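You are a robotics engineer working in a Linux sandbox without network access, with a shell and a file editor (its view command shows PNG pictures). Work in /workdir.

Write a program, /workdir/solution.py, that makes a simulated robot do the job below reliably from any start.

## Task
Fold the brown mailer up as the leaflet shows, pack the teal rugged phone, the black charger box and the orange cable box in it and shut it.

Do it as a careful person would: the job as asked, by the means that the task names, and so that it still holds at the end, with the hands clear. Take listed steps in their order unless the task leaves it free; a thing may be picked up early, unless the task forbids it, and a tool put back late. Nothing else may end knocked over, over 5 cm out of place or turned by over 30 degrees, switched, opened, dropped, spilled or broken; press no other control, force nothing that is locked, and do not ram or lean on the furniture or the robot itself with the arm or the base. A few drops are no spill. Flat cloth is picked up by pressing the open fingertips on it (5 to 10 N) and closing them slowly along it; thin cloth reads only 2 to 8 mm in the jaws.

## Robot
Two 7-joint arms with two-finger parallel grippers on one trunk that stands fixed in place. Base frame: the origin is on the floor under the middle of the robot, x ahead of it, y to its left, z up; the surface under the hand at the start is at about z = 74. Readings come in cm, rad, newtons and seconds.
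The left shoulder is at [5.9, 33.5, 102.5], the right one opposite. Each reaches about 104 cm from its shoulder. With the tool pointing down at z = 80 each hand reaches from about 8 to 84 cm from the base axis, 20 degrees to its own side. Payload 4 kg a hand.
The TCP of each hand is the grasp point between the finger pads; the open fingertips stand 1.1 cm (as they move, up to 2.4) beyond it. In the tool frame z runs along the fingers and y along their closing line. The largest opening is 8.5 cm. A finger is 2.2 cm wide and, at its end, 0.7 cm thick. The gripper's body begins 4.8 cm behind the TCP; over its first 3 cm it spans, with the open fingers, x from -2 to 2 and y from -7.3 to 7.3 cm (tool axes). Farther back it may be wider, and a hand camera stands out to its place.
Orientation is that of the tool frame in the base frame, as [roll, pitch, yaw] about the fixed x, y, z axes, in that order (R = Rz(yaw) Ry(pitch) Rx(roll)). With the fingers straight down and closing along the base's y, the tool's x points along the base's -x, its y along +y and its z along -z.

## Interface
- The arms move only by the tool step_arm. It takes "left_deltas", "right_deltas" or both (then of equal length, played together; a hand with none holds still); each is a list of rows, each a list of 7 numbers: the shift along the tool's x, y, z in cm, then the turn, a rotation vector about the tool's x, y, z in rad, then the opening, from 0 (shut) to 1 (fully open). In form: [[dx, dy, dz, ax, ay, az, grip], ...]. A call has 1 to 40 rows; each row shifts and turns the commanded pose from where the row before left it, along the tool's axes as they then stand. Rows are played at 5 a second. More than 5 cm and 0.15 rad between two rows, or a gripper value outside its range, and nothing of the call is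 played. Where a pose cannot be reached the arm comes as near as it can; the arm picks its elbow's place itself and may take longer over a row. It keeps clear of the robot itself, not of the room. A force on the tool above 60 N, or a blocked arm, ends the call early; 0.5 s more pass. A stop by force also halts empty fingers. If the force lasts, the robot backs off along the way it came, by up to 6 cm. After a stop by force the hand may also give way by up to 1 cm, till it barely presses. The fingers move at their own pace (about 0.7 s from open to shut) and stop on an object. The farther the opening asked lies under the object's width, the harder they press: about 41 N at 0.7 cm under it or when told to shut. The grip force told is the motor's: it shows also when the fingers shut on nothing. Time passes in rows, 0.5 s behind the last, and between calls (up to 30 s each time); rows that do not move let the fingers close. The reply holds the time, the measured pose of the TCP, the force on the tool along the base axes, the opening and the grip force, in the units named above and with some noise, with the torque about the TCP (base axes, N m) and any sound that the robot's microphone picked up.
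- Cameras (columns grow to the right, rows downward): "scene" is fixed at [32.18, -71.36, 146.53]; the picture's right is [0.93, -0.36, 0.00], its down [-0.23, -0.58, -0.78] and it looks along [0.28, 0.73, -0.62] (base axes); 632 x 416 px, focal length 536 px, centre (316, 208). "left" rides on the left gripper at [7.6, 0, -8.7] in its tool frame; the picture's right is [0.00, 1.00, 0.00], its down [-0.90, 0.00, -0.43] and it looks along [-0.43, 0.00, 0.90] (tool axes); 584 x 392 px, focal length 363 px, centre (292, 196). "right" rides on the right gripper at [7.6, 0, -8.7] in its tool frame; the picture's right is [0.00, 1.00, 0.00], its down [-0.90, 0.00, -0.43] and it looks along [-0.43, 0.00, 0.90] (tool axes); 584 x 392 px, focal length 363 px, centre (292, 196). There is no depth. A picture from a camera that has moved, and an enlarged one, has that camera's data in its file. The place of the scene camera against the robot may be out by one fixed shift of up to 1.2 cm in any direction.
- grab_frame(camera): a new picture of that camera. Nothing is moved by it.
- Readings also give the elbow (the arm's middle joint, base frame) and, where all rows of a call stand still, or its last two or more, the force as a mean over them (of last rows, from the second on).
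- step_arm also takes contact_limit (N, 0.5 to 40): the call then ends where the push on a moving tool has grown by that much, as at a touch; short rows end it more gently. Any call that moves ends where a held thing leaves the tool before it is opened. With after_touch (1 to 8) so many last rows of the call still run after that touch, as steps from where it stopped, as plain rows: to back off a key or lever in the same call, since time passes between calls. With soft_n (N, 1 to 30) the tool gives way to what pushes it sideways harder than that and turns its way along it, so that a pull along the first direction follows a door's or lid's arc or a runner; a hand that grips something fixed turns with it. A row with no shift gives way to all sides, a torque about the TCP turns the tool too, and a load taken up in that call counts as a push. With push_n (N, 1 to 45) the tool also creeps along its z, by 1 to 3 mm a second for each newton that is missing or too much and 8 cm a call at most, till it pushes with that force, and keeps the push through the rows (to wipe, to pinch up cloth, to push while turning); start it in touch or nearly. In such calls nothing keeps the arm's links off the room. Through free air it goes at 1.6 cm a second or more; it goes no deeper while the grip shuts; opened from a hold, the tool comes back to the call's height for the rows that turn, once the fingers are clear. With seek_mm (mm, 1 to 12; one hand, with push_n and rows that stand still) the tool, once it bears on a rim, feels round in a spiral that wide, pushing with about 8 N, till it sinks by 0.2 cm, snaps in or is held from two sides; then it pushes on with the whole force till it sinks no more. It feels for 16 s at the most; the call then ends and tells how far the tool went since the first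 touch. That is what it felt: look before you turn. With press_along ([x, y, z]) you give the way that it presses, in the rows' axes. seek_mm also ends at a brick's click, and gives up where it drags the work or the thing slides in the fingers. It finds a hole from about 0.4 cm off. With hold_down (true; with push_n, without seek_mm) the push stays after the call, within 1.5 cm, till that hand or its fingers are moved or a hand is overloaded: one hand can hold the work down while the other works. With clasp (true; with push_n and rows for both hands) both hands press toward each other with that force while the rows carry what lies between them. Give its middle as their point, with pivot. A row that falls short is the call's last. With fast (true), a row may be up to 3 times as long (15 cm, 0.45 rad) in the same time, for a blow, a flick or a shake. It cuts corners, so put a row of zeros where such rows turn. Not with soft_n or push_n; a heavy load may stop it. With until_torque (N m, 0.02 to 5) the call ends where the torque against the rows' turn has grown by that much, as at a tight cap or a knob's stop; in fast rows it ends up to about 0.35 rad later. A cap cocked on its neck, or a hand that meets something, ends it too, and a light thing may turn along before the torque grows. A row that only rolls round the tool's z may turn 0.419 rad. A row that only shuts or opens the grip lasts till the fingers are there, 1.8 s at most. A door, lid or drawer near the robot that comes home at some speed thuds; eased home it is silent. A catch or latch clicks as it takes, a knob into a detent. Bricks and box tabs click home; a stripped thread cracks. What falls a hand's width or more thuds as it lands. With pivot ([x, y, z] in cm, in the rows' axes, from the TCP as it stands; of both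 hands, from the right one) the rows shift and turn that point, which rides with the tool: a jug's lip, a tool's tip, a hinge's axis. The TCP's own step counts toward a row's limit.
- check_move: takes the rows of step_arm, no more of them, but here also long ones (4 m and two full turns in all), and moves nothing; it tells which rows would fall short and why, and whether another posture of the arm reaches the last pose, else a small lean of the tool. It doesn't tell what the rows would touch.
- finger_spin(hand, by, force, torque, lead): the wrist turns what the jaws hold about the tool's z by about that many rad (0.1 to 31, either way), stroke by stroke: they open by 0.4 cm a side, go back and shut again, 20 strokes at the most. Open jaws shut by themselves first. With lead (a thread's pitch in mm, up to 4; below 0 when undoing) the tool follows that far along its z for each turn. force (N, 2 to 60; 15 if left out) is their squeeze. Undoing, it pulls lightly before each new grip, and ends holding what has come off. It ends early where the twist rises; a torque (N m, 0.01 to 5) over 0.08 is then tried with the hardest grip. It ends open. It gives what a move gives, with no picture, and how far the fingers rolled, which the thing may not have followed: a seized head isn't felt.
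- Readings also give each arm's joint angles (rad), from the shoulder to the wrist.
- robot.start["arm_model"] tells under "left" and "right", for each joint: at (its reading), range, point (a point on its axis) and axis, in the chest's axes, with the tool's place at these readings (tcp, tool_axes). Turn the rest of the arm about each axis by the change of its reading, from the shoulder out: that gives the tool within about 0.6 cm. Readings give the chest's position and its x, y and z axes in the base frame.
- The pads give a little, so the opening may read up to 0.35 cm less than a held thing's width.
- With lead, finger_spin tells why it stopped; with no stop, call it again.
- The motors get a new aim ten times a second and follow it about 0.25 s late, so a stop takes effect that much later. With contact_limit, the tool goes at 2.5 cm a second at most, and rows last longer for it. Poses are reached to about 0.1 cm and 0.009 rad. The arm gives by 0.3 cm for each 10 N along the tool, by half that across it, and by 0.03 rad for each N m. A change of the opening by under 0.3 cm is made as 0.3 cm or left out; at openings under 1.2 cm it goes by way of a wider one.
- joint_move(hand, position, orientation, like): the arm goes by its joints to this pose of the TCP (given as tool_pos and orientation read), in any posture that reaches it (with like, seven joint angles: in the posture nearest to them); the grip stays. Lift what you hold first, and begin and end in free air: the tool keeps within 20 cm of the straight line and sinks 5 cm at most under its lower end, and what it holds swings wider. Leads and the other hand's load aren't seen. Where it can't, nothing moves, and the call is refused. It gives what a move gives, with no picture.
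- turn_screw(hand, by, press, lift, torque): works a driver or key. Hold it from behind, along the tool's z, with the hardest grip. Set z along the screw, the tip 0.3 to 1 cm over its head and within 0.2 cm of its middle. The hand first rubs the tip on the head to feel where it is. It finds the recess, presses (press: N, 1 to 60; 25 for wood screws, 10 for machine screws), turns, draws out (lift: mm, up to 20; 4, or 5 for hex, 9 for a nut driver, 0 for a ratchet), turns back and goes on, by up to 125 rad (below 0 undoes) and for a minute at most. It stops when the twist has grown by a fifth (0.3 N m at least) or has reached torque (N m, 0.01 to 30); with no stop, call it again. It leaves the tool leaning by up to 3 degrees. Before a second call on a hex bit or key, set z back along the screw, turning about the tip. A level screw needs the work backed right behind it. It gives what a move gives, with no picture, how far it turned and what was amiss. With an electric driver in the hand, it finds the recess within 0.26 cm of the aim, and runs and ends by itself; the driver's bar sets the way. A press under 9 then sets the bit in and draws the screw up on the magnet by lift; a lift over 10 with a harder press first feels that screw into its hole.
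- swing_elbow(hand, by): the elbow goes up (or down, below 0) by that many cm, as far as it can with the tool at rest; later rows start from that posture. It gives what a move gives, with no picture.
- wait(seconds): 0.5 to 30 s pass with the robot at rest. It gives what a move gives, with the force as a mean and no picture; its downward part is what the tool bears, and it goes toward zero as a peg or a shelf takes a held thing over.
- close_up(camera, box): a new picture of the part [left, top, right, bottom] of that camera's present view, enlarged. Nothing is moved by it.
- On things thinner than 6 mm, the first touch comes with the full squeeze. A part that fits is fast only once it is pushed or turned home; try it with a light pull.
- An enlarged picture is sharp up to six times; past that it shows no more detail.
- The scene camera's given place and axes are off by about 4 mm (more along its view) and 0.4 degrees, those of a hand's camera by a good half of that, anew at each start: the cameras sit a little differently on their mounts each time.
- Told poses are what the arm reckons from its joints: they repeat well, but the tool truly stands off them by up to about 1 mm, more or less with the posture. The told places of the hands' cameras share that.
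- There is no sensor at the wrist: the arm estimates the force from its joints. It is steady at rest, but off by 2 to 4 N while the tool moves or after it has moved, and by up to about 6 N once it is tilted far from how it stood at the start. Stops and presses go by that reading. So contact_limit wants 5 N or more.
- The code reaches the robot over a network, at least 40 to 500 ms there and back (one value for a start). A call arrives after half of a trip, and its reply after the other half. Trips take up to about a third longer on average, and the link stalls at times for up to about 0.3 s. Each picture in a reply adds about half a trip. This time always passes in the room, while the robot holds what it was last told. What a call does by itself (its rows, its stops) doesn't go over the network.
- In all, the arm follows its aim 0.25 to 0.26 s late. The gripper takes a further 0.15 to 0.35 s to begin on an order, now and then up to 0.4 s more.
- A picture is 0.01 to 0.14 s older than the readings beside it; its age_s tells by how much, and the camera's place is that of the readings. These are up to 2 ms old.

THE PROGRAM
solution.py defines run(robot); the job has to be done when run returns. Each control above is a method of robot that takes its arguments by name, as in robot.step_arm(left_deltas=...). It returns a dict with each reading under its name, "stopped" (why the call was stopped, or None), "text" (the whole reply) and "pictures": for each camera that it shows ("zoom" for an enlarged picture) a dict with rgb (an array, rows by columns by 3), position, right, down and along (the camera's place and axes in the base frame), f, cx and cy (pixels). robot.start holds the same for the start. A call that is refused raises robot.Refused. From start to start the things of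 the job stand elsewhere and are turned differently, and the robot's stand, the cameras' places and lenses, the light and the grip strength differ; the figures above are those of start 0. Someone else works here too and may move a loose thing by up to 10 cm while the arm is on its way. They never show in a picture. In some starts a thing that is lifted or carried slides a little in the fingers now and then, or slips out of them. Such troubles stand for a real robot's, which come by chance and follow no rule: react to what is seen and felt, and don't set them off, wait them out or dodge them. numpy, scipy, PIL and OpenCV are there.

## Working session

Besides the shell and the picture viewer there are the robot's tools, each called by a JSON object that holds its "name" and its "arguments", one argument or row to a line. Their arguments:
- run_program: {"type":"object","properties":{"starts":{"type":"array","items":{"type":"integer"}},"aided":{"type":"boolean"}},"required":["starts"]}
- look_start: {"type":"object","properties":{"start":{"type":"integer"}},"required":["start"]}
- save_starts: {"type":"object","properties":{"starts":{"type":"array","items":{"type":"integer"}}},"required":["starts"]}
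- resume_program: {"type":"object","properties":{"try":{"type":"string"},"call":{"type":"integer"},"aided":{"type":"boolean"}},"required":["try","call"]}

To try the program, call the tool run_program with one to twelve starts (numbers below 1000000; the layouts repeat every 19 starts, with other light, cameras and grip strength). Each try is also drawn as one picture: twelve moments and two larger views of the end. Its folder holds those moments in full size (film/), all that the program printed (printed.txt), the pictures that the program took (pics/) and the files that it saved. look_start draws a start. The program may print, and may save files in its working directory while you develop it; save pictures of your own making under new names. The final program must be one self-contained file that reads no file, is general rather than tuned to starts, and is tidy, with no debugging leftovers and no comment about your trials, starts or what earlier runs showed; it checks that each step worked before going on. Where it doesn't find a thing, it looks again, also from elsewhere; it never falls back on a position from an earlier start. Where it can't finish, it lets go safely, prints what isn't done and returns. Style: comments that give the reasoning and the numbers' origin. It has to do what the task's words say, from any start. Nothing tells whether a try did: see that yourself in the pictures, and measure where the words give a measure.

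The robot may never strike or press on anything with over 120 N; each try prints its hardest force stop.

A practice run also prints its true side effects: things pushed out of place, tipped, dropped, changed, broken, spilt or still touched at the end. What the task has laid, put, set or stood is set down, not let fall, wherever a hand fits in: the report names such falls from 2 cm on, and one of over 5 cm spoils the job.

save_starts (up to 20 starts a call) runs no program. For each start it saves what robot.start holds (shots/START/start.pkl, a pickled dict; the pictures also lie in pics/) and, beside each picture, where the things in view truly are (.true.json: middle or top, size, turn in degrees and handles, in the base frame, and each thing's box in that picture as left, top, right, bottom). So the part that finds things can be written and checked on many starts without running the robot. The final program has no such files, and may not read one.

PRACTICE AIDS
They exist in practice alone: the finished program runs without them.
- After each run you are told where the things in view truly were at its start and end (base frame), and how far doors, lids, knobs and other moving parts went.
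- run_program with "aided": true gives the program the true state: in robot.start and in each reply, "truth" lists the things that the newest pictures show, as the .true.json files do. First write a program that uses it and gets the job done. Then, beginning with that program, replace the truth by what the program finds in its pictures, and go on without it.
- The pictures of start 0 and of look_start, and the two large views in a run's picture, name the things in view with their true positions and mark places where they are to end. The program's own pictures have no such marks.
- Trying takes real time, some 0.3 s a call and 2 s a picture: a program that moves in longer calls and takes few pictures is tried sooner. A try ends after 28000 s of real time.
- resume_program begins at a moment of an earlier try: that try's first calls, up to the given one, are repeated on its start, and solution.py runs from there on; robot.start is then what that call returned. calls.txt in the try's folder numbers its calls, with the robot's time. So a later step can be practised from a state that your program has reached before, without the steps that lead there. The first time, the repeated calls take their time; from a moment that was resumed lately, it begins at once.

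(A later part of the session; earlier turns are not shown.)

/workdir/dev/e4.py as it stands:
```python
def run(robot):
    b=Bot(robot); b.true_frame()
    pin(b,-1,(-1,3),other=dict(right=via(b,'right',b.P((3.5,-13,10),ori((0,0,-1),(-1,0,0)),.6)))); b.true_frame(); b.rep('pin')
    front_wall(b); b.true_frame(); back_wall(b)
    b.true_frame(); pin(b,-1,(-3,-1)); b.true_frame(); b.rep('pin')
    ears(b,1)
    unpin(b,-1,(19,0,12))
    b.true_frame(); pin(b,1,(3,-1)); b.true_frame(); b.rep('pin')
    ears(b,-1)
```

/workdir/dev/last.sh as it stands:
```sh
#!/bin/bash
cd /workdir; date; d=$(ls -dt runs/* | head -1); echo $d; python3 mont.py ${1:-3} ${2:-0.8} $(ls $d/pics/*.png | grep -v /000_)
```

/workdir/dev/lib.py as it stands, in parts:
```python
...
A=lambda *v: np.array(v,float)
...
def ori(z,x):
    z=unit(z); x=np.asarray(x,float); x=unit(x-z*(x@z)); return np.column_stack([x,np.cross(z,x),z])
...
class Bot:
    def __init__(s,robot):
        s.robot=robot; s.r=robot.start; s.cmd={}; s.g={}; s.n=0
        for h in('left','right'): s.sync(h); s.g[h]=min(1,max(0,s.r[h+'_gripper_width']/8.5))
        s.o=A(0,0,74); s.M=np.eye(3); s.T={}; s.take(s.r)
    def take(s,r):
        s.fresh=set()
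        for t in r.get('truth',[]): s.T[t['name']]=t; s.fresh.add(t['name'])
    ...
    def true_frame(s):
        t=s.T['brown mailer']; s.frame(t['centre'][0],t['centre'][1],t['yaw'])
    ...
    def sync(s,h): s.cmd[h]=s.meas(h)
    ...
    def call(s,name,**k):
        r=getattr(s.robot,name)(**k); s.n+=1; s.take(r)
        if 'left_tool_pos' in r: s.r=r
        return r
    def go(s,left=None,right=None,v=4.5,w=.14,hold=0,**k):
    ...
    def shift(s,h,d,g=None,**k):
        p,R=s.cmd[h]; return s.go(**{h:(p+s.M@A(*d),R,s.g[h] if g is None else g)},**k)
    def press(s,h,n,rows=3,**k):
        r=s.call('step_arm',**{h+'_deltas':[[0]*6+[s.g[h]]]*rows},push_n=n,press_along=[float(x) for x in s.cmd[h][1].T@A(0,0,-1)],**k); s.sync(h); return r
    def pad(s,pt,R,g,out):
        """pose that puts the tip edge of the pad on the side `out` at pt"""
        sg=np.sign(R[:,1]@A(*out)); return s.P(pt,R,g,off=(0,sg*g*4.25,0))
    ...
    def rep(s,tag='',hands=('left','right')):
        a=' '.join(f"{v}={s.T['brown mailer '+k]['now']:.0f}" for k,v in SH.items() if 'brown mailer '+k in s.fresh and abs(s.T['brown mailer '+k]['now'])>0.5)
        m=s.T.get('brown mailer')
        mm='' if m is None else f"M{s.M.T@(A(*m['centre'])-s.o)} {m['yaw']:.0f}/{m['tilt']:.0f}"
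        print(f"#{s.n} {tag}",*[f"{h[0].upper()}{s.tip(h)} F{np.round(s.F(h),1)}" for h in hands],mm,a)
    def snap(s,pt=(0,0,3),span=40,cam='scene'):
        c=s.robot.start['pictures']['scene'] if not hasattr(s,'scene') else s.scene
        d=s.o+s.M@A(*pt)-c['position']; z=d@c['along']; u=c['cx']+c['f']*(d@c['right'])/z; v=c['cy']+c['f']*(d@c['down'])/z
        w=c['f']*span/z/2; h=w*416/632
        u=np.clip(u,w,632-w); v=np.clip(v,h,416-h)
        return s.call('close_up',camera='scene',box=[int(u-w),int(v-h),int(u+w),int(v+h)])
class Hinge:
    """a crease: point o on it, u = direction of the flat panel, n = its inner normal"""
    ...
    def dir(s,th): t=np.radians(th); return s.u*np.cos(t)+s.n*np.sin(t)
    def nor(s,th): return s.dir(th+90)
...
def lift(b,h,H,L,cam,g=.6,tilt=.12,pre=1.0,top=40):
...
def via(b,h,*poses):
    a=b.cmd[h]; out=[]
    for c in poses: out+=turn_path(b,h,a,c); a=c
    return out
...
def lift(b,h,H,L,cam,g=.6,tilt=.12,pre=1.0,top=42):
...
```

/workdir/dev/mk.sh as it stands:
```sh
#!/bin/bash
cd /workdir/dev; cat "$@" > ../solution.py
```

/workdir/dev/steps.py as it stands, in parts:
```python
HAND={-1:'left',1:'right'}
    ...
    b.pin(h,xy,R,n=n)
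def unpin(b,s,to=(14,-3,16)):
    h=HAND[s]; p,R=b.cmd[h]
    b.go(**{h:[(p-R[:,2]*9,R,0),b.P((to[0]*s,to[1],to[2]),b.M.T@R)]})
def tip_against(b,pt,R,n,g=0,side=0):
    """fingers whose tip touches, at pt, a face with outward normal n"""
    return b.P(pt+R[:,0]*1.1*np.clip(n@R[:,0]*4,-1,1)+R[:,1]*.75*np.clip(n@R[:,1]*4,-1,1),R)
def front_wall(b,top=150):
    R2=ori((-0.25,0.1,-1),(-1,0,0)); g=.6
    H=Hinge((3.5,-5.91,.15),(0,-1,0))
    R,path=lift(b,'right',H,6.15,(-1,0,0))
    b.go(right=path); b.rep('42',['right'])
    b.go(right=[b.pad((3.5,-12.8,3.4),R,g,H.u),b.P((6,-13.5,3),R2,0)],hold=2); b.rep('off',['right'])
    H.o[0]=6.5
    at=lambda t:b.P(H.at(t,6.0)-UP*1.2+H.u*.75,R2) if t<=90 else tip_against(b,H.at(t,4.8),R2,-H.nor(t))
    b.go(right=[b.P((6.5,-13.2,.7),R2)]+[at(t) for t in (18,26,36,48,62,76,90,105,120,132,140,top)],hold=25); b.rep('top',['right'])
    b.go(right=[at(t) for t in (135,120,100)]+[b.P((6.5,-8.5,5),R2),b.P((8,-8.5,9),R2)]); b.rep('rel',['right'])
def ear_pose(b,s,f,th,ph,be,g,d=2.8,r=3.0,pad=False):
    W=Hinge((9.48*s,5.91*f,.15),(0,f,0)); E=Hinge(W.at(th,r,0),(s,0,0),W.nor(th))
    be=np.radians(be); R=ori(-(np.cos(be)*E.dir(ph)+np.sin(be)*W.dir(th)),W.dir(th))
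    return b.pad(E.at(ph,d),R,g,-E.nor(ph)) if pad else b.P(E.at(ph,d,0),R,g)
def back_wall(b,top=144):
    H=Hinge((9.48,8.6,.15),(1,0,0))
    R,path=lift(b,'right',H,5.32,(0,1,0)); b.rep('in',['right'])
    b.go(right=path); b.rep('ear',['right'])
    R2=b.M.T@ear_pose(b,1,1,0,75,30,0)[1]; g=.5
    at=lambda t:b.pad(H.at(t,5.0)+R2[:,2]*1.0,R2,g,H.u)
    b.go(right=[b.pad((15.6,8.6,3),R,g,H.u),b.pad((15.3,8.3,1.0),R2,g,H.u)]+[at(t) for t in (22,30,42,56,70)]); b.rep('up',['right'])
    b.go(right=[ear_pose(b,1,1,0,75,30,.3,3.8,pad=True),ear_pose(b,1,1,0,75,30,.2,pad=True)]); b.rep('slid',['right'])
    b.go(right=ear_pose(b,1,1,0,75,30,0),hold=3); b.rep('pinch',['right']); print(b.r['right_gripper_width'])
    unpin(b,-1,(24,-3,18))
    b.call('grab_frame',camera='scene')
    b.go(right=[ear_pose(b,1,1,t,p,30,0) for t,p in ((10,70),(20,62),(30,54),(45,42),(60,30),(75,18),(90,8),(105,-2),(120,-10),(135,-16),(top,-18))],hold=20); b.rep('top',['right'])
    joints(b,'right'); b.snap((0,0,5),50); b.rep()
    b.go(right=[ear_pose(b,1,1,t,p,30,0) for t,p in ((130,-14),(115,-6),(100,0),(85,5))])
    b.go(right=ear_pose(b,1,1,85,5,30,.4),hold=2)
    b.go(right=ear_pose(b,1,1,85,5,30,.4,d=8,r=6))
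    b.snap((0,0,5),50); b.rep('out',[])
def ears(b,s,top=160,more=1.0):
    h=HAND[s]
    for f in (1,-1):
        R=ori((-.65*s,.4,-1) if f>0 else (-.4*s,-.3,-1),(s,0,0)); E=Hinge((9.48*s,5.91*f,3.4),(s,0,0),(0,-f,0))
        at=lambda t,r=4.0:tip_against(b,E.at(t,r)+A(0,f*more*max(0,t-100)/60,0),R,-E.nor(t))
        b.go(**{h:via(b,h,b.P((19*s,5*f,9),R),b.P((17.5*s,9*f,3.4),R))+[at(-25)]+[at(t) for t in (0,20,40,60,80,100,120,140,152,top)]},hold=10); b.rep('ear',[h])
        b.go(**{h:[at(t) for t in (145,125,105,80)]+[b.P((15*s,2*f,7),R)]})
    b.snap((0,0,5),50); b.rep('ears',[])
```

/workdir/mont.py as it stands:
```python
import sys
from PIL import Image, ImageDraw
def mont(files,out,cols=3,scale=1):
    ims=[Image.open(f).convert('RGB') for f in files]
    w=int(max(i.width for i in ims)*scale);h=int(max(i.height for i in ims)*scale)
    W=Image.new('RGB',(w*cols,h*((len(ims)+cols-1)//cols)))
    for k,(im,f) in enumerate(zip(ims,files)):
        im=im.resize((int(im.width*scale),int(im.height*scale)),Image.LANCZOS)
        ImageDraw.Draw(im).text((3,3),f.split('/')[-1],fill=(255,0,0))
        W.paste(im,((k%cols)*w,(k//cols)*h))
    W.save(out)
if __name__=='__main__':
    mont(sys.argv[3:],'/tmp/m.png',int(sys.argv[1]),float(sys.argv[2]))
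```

{"name": "run_program", "arguments": {
  "starts": [16],
  "aided": true
}}

```text
start 16: the program ran to its end; ended at 136 s after 47 calls; force stops 0; side effects: mailer is still touched; picture: runs/017_start16/film.png
truly, at the start (base frame, cm): brown mailer middle [41.4, 8.6, 74.1], turned -98.0 degrees; teal rugged phone middle [56.2, 34.4, 74.8], turned -107.0 degrees; brown mailer inside top [41.8, 8.5, 74.3], turned -98.0 degrees; black charger box middle [65.7, -16.9, 75.3], turned -84.0 degrees; orange cable box middle [37.8, -25.9, 74.9], turned 179.0 degrees; brown mailer left back ear middle [51.9, 19.4, 74.1], turned to 0.0 degrees (shut 90.0, open 0.0); brown mailer left wall top middle [43.6, 24.9, 74.1], turned to 0.0 degrees (shut 90.0, open 0.0); brown mailer left outer wall middle [43.1, 21.4, 74.1], turned to -0.0 degrees (shut 90.0, open 0.0); brown mailer left inner wall middle [44.1, 28.3, 74.1], turned to 0.0 degrees (shut 90.0, open 0.0); brown mailer left lid wing middle [60.7, 17.1, 74.1], turned to 0.0 degrees (shut 90.0, open 0.0); brown mailer back wall middle [50.4, 7.4, 74.1], turned to -0.0 degrees (shut 90.0, open 0.0); brown mailer left front ear middle [34.2, 21.8, 74.1], turned to -0.0 degrees (shut 90.0, open 0.0); brown mailer right back ear middle [48.7, -4.6, 74.1], turned to -0.0 degrees (shut 90.0, open 0.0); brown mailer right inner wall middle [38.8, -11.2, 74.1], turned to 0.0 degrees (shut 90.0, open 0.0); brown mailer right lid wing middle [57.8, -4.8, 74.1], turned to 0.0 degrees (shut 90.0, open 0.0); brown mailer right wall top middle [39.2, -7.8, 74.1], turned to 0.0 degrees (shut 90.0, open 0.0)
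truly, at the end (base frame, cm): brown mailer middle [42.5, 8.6, 74.1], turned -98.0 degrees; teal rugged phone middle [56.2, 34.4, 74.8], turned -107.0 degrees; brown mailer inside top [42.9, 8.5, 74.3], turned -98.0 degrees; black charger box middle [65.7, -16.9, 75.3], turned -84.0 degrees; orange cable box middle [37.8, -25.9, 74.9], turned 179.0 degrees; brown mailer left wall top middle [44.7, 24.9, 74.2], turned to -0.0 degrees (shut 90.0, open 0.0); brown mailer left outer wall middle [44.3, 21.4, 74.2], turned to 0.4 degrees (shut 90.0, open 0.0); brown mailer right back ear middle [46.3, -1.6, 78.1], turned to 88.5 degrees (shut 90.0, open 0.0); brown mailer left inner wall middle [45.2, 28.3, 74.2], turned to -0.0 degrees (shut 90.0, open 0.0); brown mailer front wall middle [33.6, 9.8, 74.9], turned to 13.3 degrees (shut 90.0, open 0.0); brown mailer back wall middle [49.9, 7.5, 76.9], turned to 59.6 degrees (shut 90.0, open 0.0); brown mailer right outer wall middle [40.7, -4.3, 74.2], turned to 0.1 degrees (shut 90.0, open 0.0); brown mailer left back ear middle [49.2, 18.1, 78.0], turned to 69.6 degrees (shut 90.0, open 0.0); brown mailer left front ear middle [35.4, 21.8, 74.8], turned to 0.1 degrees (shut 90.0, open 0.0); brown mailer right front ear middle [32.0, -2.2, 74.8], turned to -0.0 degrees (shut 90.0, open 0.0); brown mailer right wall top middle [40.2, -7.8, 74.2], turned to -0.0 degrees (shut 90.0, open 0.0)
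truly, parts that move: brown mailer left back ear turns from 90 (shut) to 0 (open) degrees: 0 at the start, -0.8 to 157.5 on the way, 69.6 at the end; brown mailer left wall top turns from 90 (shut) to 0 (open) degrees: 0 at the start, 0 to 0.1 on the way, -0 at the end; brown mailer left outer wall turns from 90 (shut) to 0 (open) degrees: -0 at the start, -0 to 0.7 on the way, 0.4 at the end; brown mailer left inner wall turns from 90 (shut) to 0 (open) degrees: 0 at the start, 0 to 0 on the way, -0 at the end; brown mailer left lid wing turns from 90 (shut) to 0 (open) degrees: 0 at the start, 0 to 0 on the way, 0 at the end; brown mailer back wall turns from 90 (shut) to 0 (open) degrees: -0 at the start, -0 to 142.9 on the way, 59.6 at the end; brown mailer left front ear turns from 90 (shut) to 0 (open) degrees: -0 at the start, -0 to 0.2 on the way, 0.1 at the end; brown mailer right back ear turns from 90 (shut) to 0 (open) degrees: -0 at the start, -18.1 to 154.4 on the way, 88.5 at the end
#4 pin L[-0.96  2.98  0.56] F[-4.3 -9.7 31.2] R[  3.46 -12.97   9.95] F[-1.2  0.4 -0.3] M[0.  0.  0.1] -98/0 
#8 42 R[ 3.61 -7.73  3.99] F[ 0.6 -7.8  1.2] M[0.04 0.41 0.1 ] -97/0 F=37
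#9 off R[  5.98 -13.51   3.01] F[ 0.6  0.8 -0.4] M[0.04 0.41 0.1 ] -97/0 F=13
#10 top R[ 5.5  -2.59  2.84] F[-1.3  1.5  1.5] M[0.13 0.52 0.1 ] -96/0 F=13
#11 rel R[ 7.94 -8.47  8.95] F[-1.1  0.8 -1.4] M[0.13 0.52 0.1 ] -96/0 F=13
#14 in R[12.33  8.72  0.21] F[15.2 -0.4  4.2] M[0.  0.  0.1] -96/0 F=13
#15 ear R[10.91  8.77  3.81] F[ 9.4 -1.   7.5] M[-0.01  0.1   0.1 ] -96/0 F=13 Rbe=41
#16 up R[9.08 8.13 4.54] F[-1.   2.5 -0.4] M[-0.01  0.1   0.1 ] -96/0 F=13 Rbe=70
#17 slid R[9.56 8.9  3.07] F[ 0.7  3.9 -0.1] M[-0.01  0.1   0.1 ] -96/0 F=13 Rbe=74
#18 pinch R[10.23  8.86  2.86] F[1.1 3.9 1.4] M[-0.01  0.1   0.1 ] -96/0 F=13 Rbe=75
0.29
#22 top R[12.17  4.04  2.75] F[-0.3  2.   4.3] M[-0.11  0.09  0.2 ] -96/1 F=13 B=143 Rbe=-18
   q right [-0.309, 1.143, -0.506, 2.367, 0.791, -0.803, 1.737] [42.2, -45.2, 120.2]
#23  L[-24.06  -3.01  16.51] F[ 1.6 -2.4 -0.1] R[12.17  4.04  2.75] F[-0.3  2.   4.3] M[-0.11  0.09  0.2 ] -96/1 F=13 B=143 Rbe=-18
#27 out M[-0.33  0.27  0.1 ] -97/0 B=81 Rbe=4
#31 pin L[-3.24 -1.15  0.58] F[-5.6 -7.7 31.2] R[17.58  5.61  6.27] F[-1.4  1.3 -2. ] M[0.  0.  0.1] -97/0 Lo=1 F=13 B=80 Lbe=-1 Rbe=4
#33 ear R[6.24 4.74 2.83] F[1.1 0.6 0.2] M[0.  0.  0.1] -97/0 Lo=1 F=13 B=67 Lbe=-1 Rbe=154
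#35 ear R[ 6.69 -4.79  2.8 ] F[ 0.4  3.3 -0.4] M[0.1  0.01 0.1 ] -97/0 Lo=1 F=13 B=67 Lbe=-1 Rbe=88
#37 ears M[0.1  0.01 0.1 ] -97/0 Lo=1 F=13 B=67 Lbe=-1 Rbe=88
#42 pin L[-18.98  -0.05  10.76] F[-0.8 -1.8  0.7] R[ 3.06 -0.99  0.49] F[ 8.3 -6.3 31.2] M[0.  0.  0.1] -97/0 Lo=1 F=13 B=67 Lbe=-1 Rbe=88
#43 ear L[-6.06  4.68  1.67] F[-1.4 -3.3  0.2] M[-0.01  0.1   0.1 ] -98/0 F=13 B=71 Lbe=158 Rbe=88
#45 ear L[-6.57 -4.8   1.69] F[ 0.8 -2.1  2.2] M[-0.02  0.2   0.1 ] -98/0 F=13 B=71 Lbe=88 Rbe=88
#47 ears M[-0.12  0.19  0.1 ] -98/0 F=13 B=60 Lbe=70 Rbe=88
```

```bash
cd /workdir; head -14 $(ls -dt runs/* | head -1)/printed.txt | cut -c1-200; dev/last.sh 3 0.7
```

```text
#4 pin L[-0.96  2.98  0.56] F[-4.3 -9.7 31.2] R[  3.46 -12.97   9.95] F[-1.2  0.4 -0.3] M[0.  0.  0.1] -98/0 
#8 42 R[ 3.61 -7.73  3.99] F[ 0.6 -7.8  1.2] M[0.04 0.41 0.1 ] -97/0 F=37
#9 off R[  5.98 -13.51   3.01] F[ 0.6  0.8 -0.4] M[0.04 0.41 0.1 ] -97/0 F=13
#10 top R[ 5.5  -2.59  2.84] F[-1.3  1.5  1.5] M[0.13 0.52 0.1 ] -96/0 F=13
#11 rel R[ 7.94 -8.47  8.95] F[-1.1  0.8 -1.4] M[0.13 0.52 0.1 ] -96/0 F=13
#14 in R[12.33  8.72  0.21] F[15.2 -0.4  4.2] M[0.  0.  0.1] -96/0 F=13
#15 ear R[10.91  8.77  3.81] F[ 9.4 -1.   7.5] M[-0.01  0.1   0.1 ] -96/0 F=13 Rbe=41
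#16 up R[9.08 8.13 4.54] F[-1.   2.5 -0.4] M[-0.01  0.1   0.1 ] -96/0 F=13 Rbe=70
#17 slid R[9.56 8.9  3.07] F[ 0.7  3.9 -0.1] M[-0.01  0.1   0.1 ] -96/0 F=13 Rbe=74
#18 pinch R[10.23  8.86  2.86] F[1.1 3.9 1.4] M[-0.01  0.1   0.1 ] -96/0 F=13 Rbe=75
0.29
#22 top R[12.17  4.04  2.75] F[-0.3  2.   4.3] M[-0.11  0.09  0.2 ] -96/1 F=13 B=143 Rbe=-18
   q right [-0.309, 1.143, -0.506, 2.367, 0.791, -0.803, 1.737] [42.2, -45.2, 120.2]
#23  L[-24.06  -3.01  16.51] F[ 1.6 -2.4 -0.1] R[12.17  4.04  2.75] F[-0.3  2.   4.3] M[-0.11  0.09  0.2 ] -96/1 F=13 B=143 Rbe=-18
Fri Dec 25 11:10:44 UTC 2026
runs/017_start16
```

View /tmp/m.png

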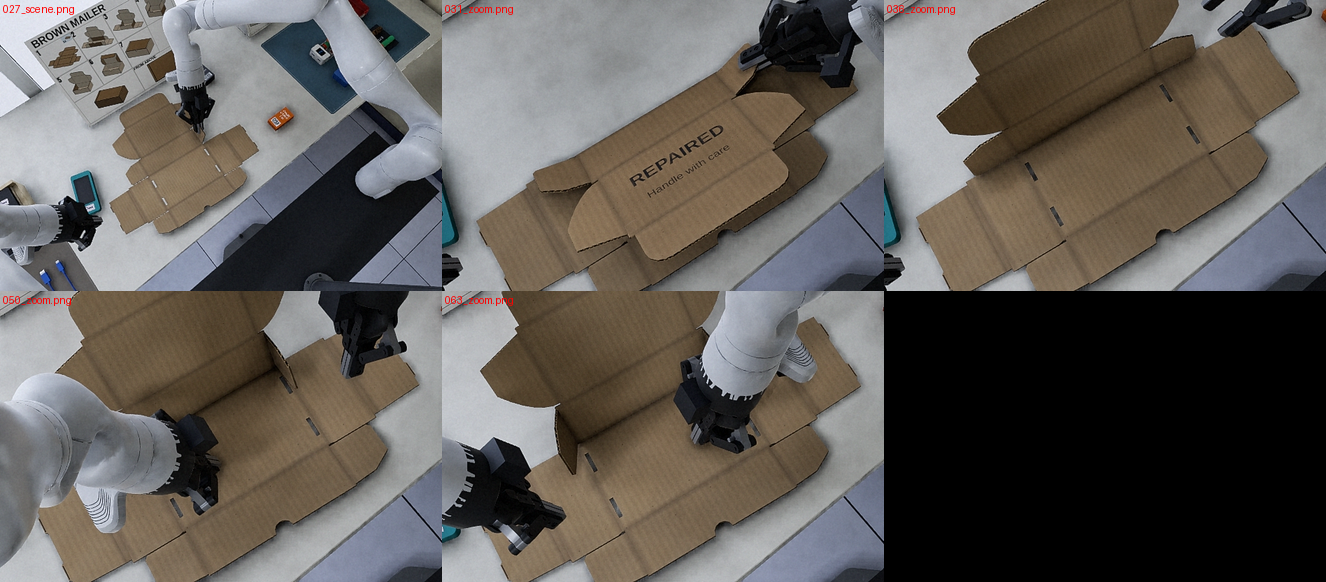

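```bash
cd /workdir
python3 - <<'E'
s=open('dev/steps.py').read()
a=s.index('def unpin'); c=s.index('def tip_against')
s=s[:a]+'''def unpin(b,s,to=(14,-3,16)):
    h=HAND[s]; p,R=b.cmd[h]
    b.go(**{h:[(p-R[:,2]*9,R,0),b.P((to[0]*s,to[1],to[2]),b.M.T@R)]}); b.sync(h)
'''+s[c:]
a=s.index('def front_wall'); c=s.index('def ear_pose')
s=s[:a]+'''def front_wall(b,top=146):
    R2=ori((-0.2,0.12,-1),(-1,0,0)); g=.6
    H=Hinge((3.5,-5.91,.15),(0,-1,0))
    R,path=lift(b,'right',H,6.15,(-1,0,0))
    b.go(right=path); b.rep('42',['right'])
    b.go(right=[b.pad((3.5,-12.8,3.4),R,g,H.u),b.pad((6,-12.8,.6),R2,g,H.u)]); b.rep('off',['right']); b.true_frame()
    H.o[0]=6
    at=lambda t:b.pad(H.at(t,5.8)+R2[:,2]*1.0 if t<=90 else H.at(t,4.8),R2,g,H.u)
    b.go(right=[at(t) for t in (14,22,30,42,56,72,90,105,120,132,140,top)],hold=25); b.rep('top',['right'])
    b.go(right=[at(t) for t in (135,120,100,90)]+[b.pad((6,-7.2,5),R2,g,H.u),b.pad((8,-7.2,9),R2,g,H.u)]); b.rep('rel',['right'])
'''+s[c:]
a=s.index('def ears')
s=s[:a]+'''def ears(b,s,top=160,more=1.2):
    h=HAND[s]
    for f in (1,-1):
        R=ori((-.65*s,.35,-1) if f>0 else (-.15*s,0,-1),(s,0,0)); E=Hinge((9.48*s,5.91*f,3.4),(s,0,0),(0,-f,0))
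        at=lambda t,r=4.0:tip_against(b,E.at(t,r)+A(0,f*more*max(0,t-100)/60,0),R,-E.nor(t))
        b.go(**{h:via(b,h,b.P((19*s,6*f,9),R),b.P((17*s,9.5*f,3.4),R))+[at(-35)]+[at(t) for t in (0,20,40,60,80,100,120,140,152,top)]},hold=10); b.rep('ear',[h])
        e=at(112)
        b.go(**{h:[at(t) for t in (145,125,112)]+[(e[0]-e[1][:,2]*6,e[1],0)]})
    b.rep('ears',[])
def erect(b,s):
    h=HAND[s]; R=ori((-.15*s,0,-1),(s,0,0))
    b.go(**{h:[b.P(p,R) for p in ((7*s,-11,9),(7*s,-10.5,4.5),(7*s,-6.6,4.5),(7*s,-9,5),(12*s,-9,10))]}); b.rep('front up',[h])
    R=ori((-.7*s,-.1,-1),(s,0,0))
    b.go(**{h:[b.P(p,R) for p in ((19*s,0,13),(18*s,15,13),(12*s,15,13),(12*s,8,13),(12*s,5.5,13))]}); b.rep('back up',[h])
    b.go(**{h:[b.P(p,R) for p in ((12*s,8.5,13),(19*s,8.5,13))]}); b.snap((0,0,5),50); b.rep('erect',[])
def side_lift(b,s):
    h=HAND[s]; H1=Hinge((9.83*s,0,.15),(s,0,0)); H2=Hinge((16.47*s,0,.15),(s,0,0)); g=.6
    R,path=lift(b,h,H2,6.28,(0,-1,0)); b.rep('in',[h])
    b.go(**{h:path}); b.rep('42',[h])
    b.go(**{h:[b.pad((23.6*s,0,3),R,g,H1.u),b.pad((23.6*s,0,.15),R,g,H1.u)]}); b.rep('off',[h])
    C=lambda t,p:H1.o+H1.dir(t)*6.64+H1.dir(t+p)*6.28-H1.nor(t+p)*.15
    at=lambda t,p,d=.9:b.pad(C(t,p)-H1.dir(t+p)*.3+R[:,2]*d,R,g,H1.u)
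    b.go(**{h:[at(0,10),at(0,20),at(3,32),at(12,36),at(25,36)]}); b.rep('25',[h])
    b.go(**{h:[at(40,34),at(55,30,1.2),at(70,25,1.5),at(86,20,1.5)]}); b.rep('86',[h]); b.snap((8*s,0,5),40)
    b.go(**{h:[at(70,15,1.5),at(55,5,1.5),b.pad((21*s,0,9),R,g,H1.u),b.pad((22*s,0,13),R,g,H1.u)]}); b.rep('rel',[h])
def side_roll(b,s):
    h=HAND[s]; R=ori((0,.08,-1),(0,-1,0)); g=.73; inn=A(-s,0,0)
    P=lambda x,z,g=g:b.pad((x*s,-.3,z),R,g,inn)
    b.go(**{h:[P(22,13),P(21.5,7.5),P(19,7.5),P(17,9),P(14,10.5),P(10.8,11)]}); b.rep('90',[h])
    b.go(**{h:[P(9.3,10.7),P(7.7,9.8),P(6.5,8.4),P(6,6.9)]}); b.rep('over',[h]); b.snap((8*s,0,5),40)
    b.go(**{h:[P(6.1,5.5),P(6.3,4.2),P(6.4,3)]}); b.rep('down',[h]); b.snap((8*s,0,5),40)
    for gg in (.5,.3,.2,0):
        b.go(**{h:b.P((9.5*s,-.3,3),R,gg)},hold=2); b.rep(f'shut {gg} {b.r[h+"_gripper_width"]}',[h])
    b.go(**{h:b.P((9.5*s,-.3,3),R,.4)},hold=2); b.rep('open',[h]); b.snap((8*s,0,5),40)
    b.go(**{h:b.P((9.5*s,-.3,12),R,.4)}); b.snap((8*s,0,5),40); b.rep('out',[h])
'''
open('dev/steps.py','w').write(s)
E
cat >> dev/e4.py <<'E'
    erect(b,-1); b.true_frame(); side_lift(b,-1); b.true_frame(); side_roll(b,-1)
E
dev/mk.sh lib.py steps.py e4.py; python3 dry.py 41.4 8.6 -98; python3 dry.py 37 0 -90
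```

```text
time 162 calls 63
time 158 calls 62call 8 t=19 ['front_wall', 'run', '<module>']: ['hands 2.3']
call 10 t=29 ['front_wall', 'run', '<module>']: ['hands 0.2']
call 11 t=31 ['front_wall', 'run', '<module>']: ['hands 0.6']
call 20 t=56 ['back_wall', 'run', '<module>']: ['low 1.0']
call 21 t=59 ['back_wall', 'run', '<module>']: ['low 1.0']
call 8 t=19 ['front_wall', 'run', '<module>']: ['hands 2.3']
call 10 t=29 ['front_wall', 'run', '<module>']: ['hands 0.2']
call 11 t=31 ['front_wall', 'run', '<module>']: ['hands 0.6']
call 20 t=57 ['back_wall', 'run', '<module>']: ['low 1.0']
call 21 t=59 ['back_wall', 'run', '<module>']: ['low 1.0']
call 29 t=80 ['ears', 'run', '<module>']: ['right wrist 24..38']
call 31 t=84 ['ears', 'run', '<module>']: ['right wrist 23..27']
call 32 t=91 ['ears', 'run', '<module>']: ['right wrist 24..36']
call 39 t=106 ['ears', 'run', '<module>']: ['left wrist 24..33']
call 40 t=108 ['ears', 'run', '<module>']: ['left wrist 23..27']
call 41 t=115 ['ears', 'run', '<module>']: ['left wrist 24..36']
```

```bash
cd /workdir; sed -i 's/R2=ori((-0.2,0.12,-1),(-1,0,0))/R2=ori((-0.32,0.12,-1),(-1,0,0))/; s/H.o\[0\]=6$/H.o[0]=7/; s/b.pad((6,-12.8,.6),R2/b.pad((7,-12.8,.7),R2/; s/b.pad((6,-7.2,5),R2/b.pad((7,-7.2,5),R2/' dev/steps.py; dev/mk.sh lib.py steps.py e4.py; python3 dry.py 41.4 8.6 -98
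```

```text
time 162 calls 63call 8 t=19 ['front_wall', 'run', '<module>']: ['hands 2.3']
call 10 t=29 ['front_wall', 'run', '<module>']: ['hands 0.5']
call 11 t=31 ['front_wall', 'run', '<module>']: ['hands 1.0']
call 20 t=57 ['back_wall', 'run', '<module>']: ['low 1.0']
call 21 t=59 ['back_wall', 'run', '<module>']: ['low 1.0']
```

{"name": "run_program", "arguments": {
  "starts": [16],
  "aided": true
}}

```text
start 16: the program ran to its end; ended at 181 s after 71 calls; force stops 0; side effects: mailer is still touched; picture: runs/018_start16/film.png
truly, at the start (base frame, cm): brown mailer middle [41.4, 8.6, 74.1], turned -98.0 degrees; teal rugged phone middle [56.2, 34.4, 74.8], turned -107.0 degrees; brown mailer inside top [41.8, 8.5, 74.3], turned -98.0 degrees; black charger box middle [65.7, -16.9, 75.3], turned -84.0 degrees; orange cable box middle [37.8, -25.9, 74.9], turned 179.0 degrees; brown mailer left back ear middle [51.9, 19.4, 74.1], turned to 0.0 degrees (shut 90.0, open 0.0); brown mailer left wall top middle [43.6, 24.9, 74.1], turned to 0.0 degrees (shut 90.0, open 0.0); brown mailer left outer wall middle [43.1, 21.4, 74.1], turned to -0.0 degrees (shut 90.0, open 0.0); brown mailer left inner wall middle [44.1, 28.3, 74.1], turned to 0.0 degrees (shut 90.0, open 0.0); brown mailer left lid wing middle [60.7, 17.1, 74.1], turned to 0.0 degrees (shut 90.0, open 0.0); brown mailer back wall middle [50.4, 7.4, 74.1], turned to -0.0 degrees (shut 90.0, open 0.0); brown mailer left front ear middle [34.2, 21.8, 74.1], turned to -0.0 degrees (shut 90.0, open 0.0); brown mailer right back ear middle [48.7, -4.6, 74.1], turned to -0.0 degrees (shut 90.0, open 0.0); brown mailer right inner wall middle [38.8, -11.2, 74.1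], turned to 0.0 degrees (shut 90.0, open 0.0); brown mailer right lid wing middle [57.8, -4.8, 74.1], turned to 0.0 degrees (shut 90.0, open 0.0); brown mailer right wall top middle [39.2, -7.8, 74.1], turned to 0.0 degrees (shut 90.0, open 0.0)
truly, at the end (base frame, cm): brown mailer middle [42.8, 8.6, 74.1], turned -101.0 degrees; teal rugged phone middle [56.2, 34.4, 74.8], turned -107.0 degrees; brown mailer inside top [43.2, 8.5, 74.3], turned -101.0 degrees; black charger box middle [65.7, -16.9, 75.3], turned -84.0 degrees; orange cable box middle [37.8, -25.9, 74.9], turned 179.0 degrees; brown mailer front wall middle [36.5, 9.9, 77.2], turned to 81.7 degrees (shut 90.0, open 0.0); brown mailer right front ear middle [37.2, -0.1, 77.5], turned to 86.8 degrees (shut 90.0, open 0.0); brown mailer left inner wall middle [45.0, 19.7, 81.3], turned to 67.7 degrees (shut 90.0, open 0.0); brown mailer right back ear middle [44.6, -1.5, 77.5], turned to 89.2 degrees (shut 90.0, open 0.0); brown mailer back wall middle [49.0, 7.4, 77.3], turned to 81.0 degrees (shut 90.0, open 0.0); brown mailer left lid wing middle [52.2, 18.0, 86.2], turned to 7.9 degrees (shut 90.0, open 0.0); brown mailer right outer wall middle [40.2, -4.1, 74.2], turned to 0.5 degrees (shut 90.0, open 0.0); brown mailer left wall top middle [45.5, 22.2, 79.4], turned to 29.6 degrees (shut 90.0, open 0.0); brown mailer left front ear middle [41.0, 18.7, 77.5], turned to 88.9 degrees (shut 90.0, open 0.0); brown mailer left back ear middle [48.4, 17.6, 77.5], turned to 81.2 degrees (shut 90.0, open 0.0); brown mailer left outer wall middle [45.1, 20.2, 76.6], turned to 50.6 degrees (shut 90.0, open 0.0)
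truly, parts that move: brown mailer left back ear turns from 90 (shut) to 0 (open) degrees: 0 at the start, -0.8 to 143.8 on the way, 81.2 at the end; brown mailer left wall top turns from 90 (shut) to 0 (open) degrees: 0 at the start, 0 to 56.1 on the way, 29.6 at the end; brown mailer left outer wall turns from 90 (shut) to 0 (open) degrees: -0 at the start, -0.1 to 91.4 on the way, 50.6 at the end; brown mailer left inner wall turns from 90 (shut) to 0 (open) degrees: 0 at the start, 0 to 123.1 on the way, 67.7 at the end; brown mailer left lid wing turns from 90 (shut) to 0 (open) degrees: 0 at the start, 0 to 22.7 on the way, 7.9 at the end; brown mailer back wall turns from 90 (shut) to 0 (open) degrees: -0 at the start, -0 to 143 on the way, 81 at the end; brown mailer left front ear turns from 90 (shut) to 0 (open) degrees: -0 at the start, -12 to 167 on the way, 88.9 at the end; brown mailer right back ear turns from 90 (shut) to 0 (open) degrees: -0 at the start, -18.1 to 155.7 on the way, 89.2 at the end
.43 0.1 ] -101/0 F=62 B=69 lid=1 Lfe=167 Lbe=81 Rfe=87 Rbe=89
#45 ears M[0.25 0.43 0.1 ] -101/0 F=66 B=69 Lfe=94 Lbe=81 Rfe=87 Rbe=89
#46 front up L[-12.09  -9.03   9.94] F[ 0.5 -2.5  1.7] M[0.25 0.43 0.1 ] -101/0 F=82 B=69 lid=1 Lfe=93 Lbe=81 Rfe=87 Rbe=89
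#47 back up L[-12.09   5.56  12.92] F[-0.4 -0.7 -0.6] M[0.25 0.43 0.1 ] -101/0 F=82 B=92 lid=6 Lfe=93 Lbe=81 Rfe=87 Rbe=89 Lw=23
#49 erect M[0.25 0.43 0.1 ] -101/0 F=82 B=82 lid=1 Lfe=93 Lbe=81 Rfe=87 Rbe=89 Lw=8
#52 in L[-20.27   0.     0.3 ] F[-16.3  -3.    0.8] M[-0.1  -0.02  0.1 ] -101/0 F=82 B=82 lid=1 Lfe=93 Lbe=81 Rfe=87 Rbe=89
#53 42 L[-18.64  -0.     4.57] F[-10.7  -3.3   6.7] M[-0.1  -0.02  0.1 ] -101/0 Li=30 Lt=13 F=82 B=82 Lfe=93 Lbe=81 Rfe=87 Rbe=89 Lw=8
#54 off L[-21.02  -0.01   0.4 ] F[ 1.2 -1.3  0.9] M[-0.1  -0.02  0.1 ] -101/0 Li=10 F=82 B=82 lid=1 Lfe=93 Lbe=81 Rfe=87 Rbe=89
#55 25 L[-16.39   0.01   7.55] F[-1.2 -1.6  0.1] M[-0.1  -0.02  0.1 ] -101/0 Li=30 Lt=14 Lo=20 F=82 B=82 Lfe=93 Lbe=81 Rfe=87 Rbe=89 Lw=8
#56 86 L[-6.13 -0.07 11.46] F[-0.7 -2.   2.7] M[-0.1  -0.02  0.1 ] -101/0 Li=26 Lt=10 Lo=82 F=82 B=80 lid=1 Lfe=93 Rfe=87 Rbe=89 Lw=8
#58 rel L[-19.57  -0.01  13.31] F[-1.4 -1.3  1.1] M[-0.1  -0.02  0.1 ] -101/0 Li=14 Lt=1 F=82 B=80 lid=1 Lfe=93 Rfe=87 Rbe=89 Lw=8
#59 90 L[-13.94  -0.28  11.07] F[-0.9  0.   0.4] M[0.  0.  0.1] -101/0 Li=18 Lt=5 Lo=82 F=82 B=78 Lfe=93 Lbe=87 Rfe=87 Rbe=89 Lw=8
#60 over L[-9.15 -0.3   7.03] F[1.4 1.1 2.9] M[0.  0.  0.1] -101/0 Li=36 Lt=52 Lo=91 F=82 B=78 Lfe=98 Lbe=96 Rfe=87 Rbe=89 Lw=8
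#62 down L[-9.49 -0.37  3.1 ] F[ 1.4 -0.6  3.5] M[0.  0.  0.1] -101/0 Li=88 Lt=54 Lo=91 F=82 B=79 Lfe=94 Lbe=94 Rfe=87 Rbe=89 Lw=8
#64 shut 0.5 4.32 L[-9.35 -0.33  3.03] F[ 4.7 -0.   0.4] M[0.  0.  0.1] -101/0 Li=99 Lt=52 Lo=89 F=82 B=79 Lfe=90 Lbe=89 Rfe=87 Rbe=89 Lw=8
#65 shut 0.3 2.59 L[-9.13 -0.34  3.02] F[ 6.5 -0.5  0. ] M[-0.22  0.06  0.1 ] -101/0 Li=106 Lt=51 Lo=89 F=82 B=79 Lfe=90 Lbe=89 Rfe=87 Rbe=89 Lw=8
#66 shut 0.2 2.0 L[-9.21 -0.33  2.98] F[ 5.1 -0.4  0.6] M[-0.22  0.06  0.1 ] -101/0 Li=112 Lt=50 Lo=90 F=82 B=80 Lfe=89 Lbe=89 Rfe=87 Rbe=89 Lw=8
#67 shut 0 0.92 L[-9.71 -0.34  2.97] F[-1.2 -2.5  1.5] M[-0.22  0.06  0.1 ] -101/0 Li=123 Lt=56 Lo=90 F=82 B=80 Lfe=90 Lbe=90 Rfe=87 Rbe=89 Lw=8
#68 open L[-9.51 -0.33  2.99] F[1.8 0.2 1. ] M[-0.22  0.06  0.1 ] -101/0 Li=110 Lt=47 Lo=89 F=82 B=81 Lfe=89 Lbe=89 Rfe=87 Rbe=89 Lw=8
#71 out L[-9.59 -0.33 12.08] F[ 1.6 -0.8 -1.2] M[-0.22  0.06  0.1 ] -101/0 Li=68 Lt=30 Lo=51 F=82 B=81 Lfe=89 Lbe=81 Rfe=87 Rbe=89 Lw=8
```

```bash
cd /workdir; head -22 $(ls -dt runs/* | head -1)/printed.txt | cut -c1-200; dev/last.sh 3 0.7
```

```text
#4 pin L[-1.01  2.97  0.58] F[-4.5 -9.9 31.5] R[  3.52 -13.01   9.98] F[-1.7  0.5 -1.4] M[0.  0.  0.1] -98/0 
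#8 42 R[ 3.65 -7.74  4.05] F[ 3.1 -8.6  0.2] M[0.04 0.41 0.1 ] -97/0 F=37
#9 off R[  7.01 -10.2    0.99] F[ 0.5  1.5 -0.1] M[0.04 0.41 0.1 ] -97/0 F=14
#10 top R[6.8  0.45 3.64] F[-2.4 -3.1  7.2] M[0.09 0.11 0.1 ] -96/0 F=141 Lfe=-12 Rfe=-12
#11 rel R[ 8.04 -4.54  9.31] F[-1.7  0.5  1.3] M[0.09 0.11 0.1 ] -96/0 F=81 Lfe=-1 Rfe=-1
#14 in R[12.32  8.72  0.2 ] F[16.4 -0.1  3.6] M[0.  0.  0.1] -96/0 F=81 Lfe=-1
#15 ear R[10.9   8.77  3.76] F[ 9.6 -1.2  7.9] M[0.  0.  0.1] -96/0 F=81 Lfe=-1 Rbe=41
#16 up R[9.02 8.1  4.47] F[-0.1  2.1  0.4] M[0.  0.  0.1] -96/0 F=81 Lfe=-1 Rbe=71
#17 slid R[9.54 8.99 3.01] F[-0.4  2.9  0.2] M[0.  0.  0.1] -96/0 F=81 Lfe=-1 Rbe=75
#18 pinch R[10.26  8.9   2.76] F[-0.4  0.5  0. ] M[0.  0.  0.1] -96/0 F=81 Lfe=-1 Rbe=75
0.29
#22 top R[12.06  4.12  2.73] F[-0.2  3.2  3.5] M[-0.12  0.19  0.2 ] -96/1 F=80 B=143 Rfe=-1 Rbe=-18
   q right [-0.304, 1.14, -0.503, 2.363, 0.792, -0.803, 1.728] [42.21, -45.01, 120.3]
#23  L[-23.93  -2.91  16.55] F[-0.2 -2.7  0.2] R[12.06  4.12  2.73] F[-0.2  3.2  3.5] M[-0.12  0.19  0.2 ] -96/1 F=80 B=143 Rfe=-1 Rbe=-18
#27 out M[-0.23  0.28  0.1 ] -97/0 B=81 Lfe=-1 Rfe=-1 Rbe=3
#31 pin L[-2.98 -1.03  0.58] F[-1.8 -8.7 31.6] R[17.55  5.71  6.23] F[-1.3  0.8 -1.5] M[0.  0.  0.1] -97/0 F=80 B=81 Lfe=-1 Lbe=-1 Rbe=3
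#33 ear R[6.21 5.   2.9 ] F[-0.  -0.7  0.2] M[-0.01  0.1   0.1 ] -97/0 F=80 B=66 Lfe=-1 Lbe=-1 Rfe=-1 Rbe=156
#35 ear R[ 6.79 -4.87  3.27] F[-0.2  2.2 -0.4] M[-0.01  0.1   0.1 ] -97/0 F=66 B=66 Lfe=-1 Lbe=-1 Rfe=156 Rbe=89
#36 ears M[-0.01  0.1   0.1 ] -97/0 F=66 B=66 Lfe=-1 Lbe=-1 Rfe=87 Rbe=89
#41 pin L[-19.02  -0.18  10.71] F[-0.9 -2.3  1.5] R[ 2.9  -1.01  0.46] F[ 6.7 -2.3 30.6] M[0.  0.  0.1] -97/0 F=66 B=66 Lfe=-1 Rfe=87 Rbe=89
#42 ear L[-6.35  4.95  2.74] F[-0.2 -2.8 -0.1] M[0.25 0.43 0.1 ] -101/0 F=66 B=69 lid=1 Lfe=-1 Lbe=144 Rfe=87 Rbe=89
#44 ear L[-6.98 -4.88  3.14] F[-0.2 -1.   0.9] M[0.25 0.43 0.1 ] -101/0 F=62 B=69 lid=1 Lfe=167 Lbe=81 Rfe=87 Rbe=89
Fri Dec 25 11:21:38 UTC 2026
runs/018_start16
```

View /tmp/m.png

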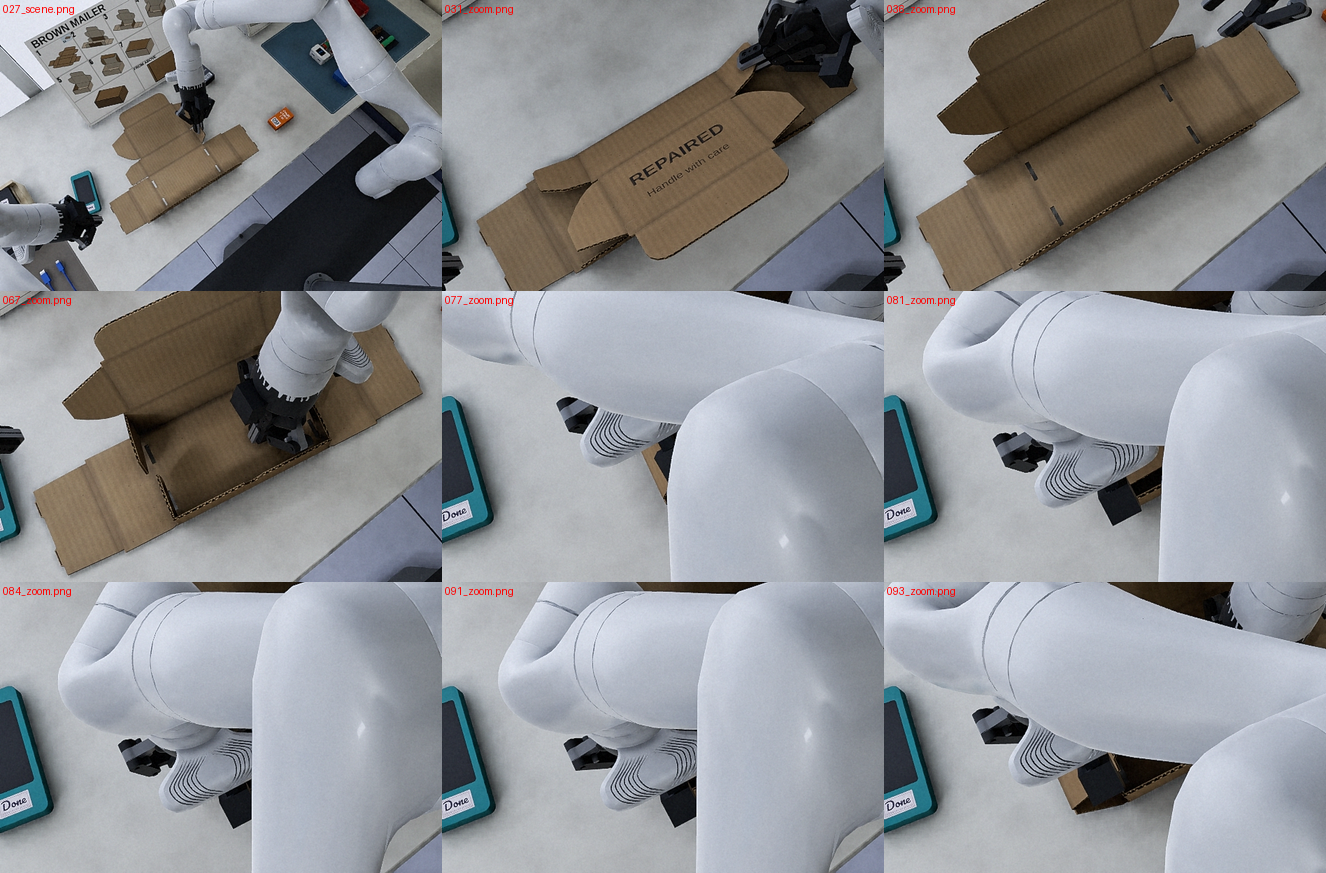

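```bash
cd /workdir; python3 - <<'E'
s=open('dev/lib.py').read()
s=s.replace("s.o=A(0,0,74); s.M=np.eye(3); s.T={}; s.take(s.r)","s.o=A(0,0,74); s.M=np.eye(3); s.T={}; s.take(s.r)\n        if 'scene' not in (s.r.get('pictures') or {}): s.scene=s.call('grab_frame',camera='scene')['pictures']['scene']")
open('dev/lib.py','w').write(s)
E
cat > dev/e7.py <<'E'
def run(robot):
    b=Bot(robot); b.true_frame(); h='left'; b.g[h]=0
    b.call('grab_frame',camera='right'); b.rep('start',[h])
    for i in range(5):
        b.shift(h,(0,0,-.4),v=.4); b.rep(f'down {b.r[h+"_gripper_width"]} {b.r[h+"_finger_force"]}',[h])
    b.call('grab_frame',camera='right')
    b.shift(h,(0,0,0),g=.4,hold=3); b.rep('open',[h]); b.shift(h,(0,0,9)); b.rep('up',[h])
    b.call('grab_frame',camera='right'); b.call('grab_frame',camera='left')
E
dev/mk.sh lib.py steps.py e7.py
```

```text
(no output)
```

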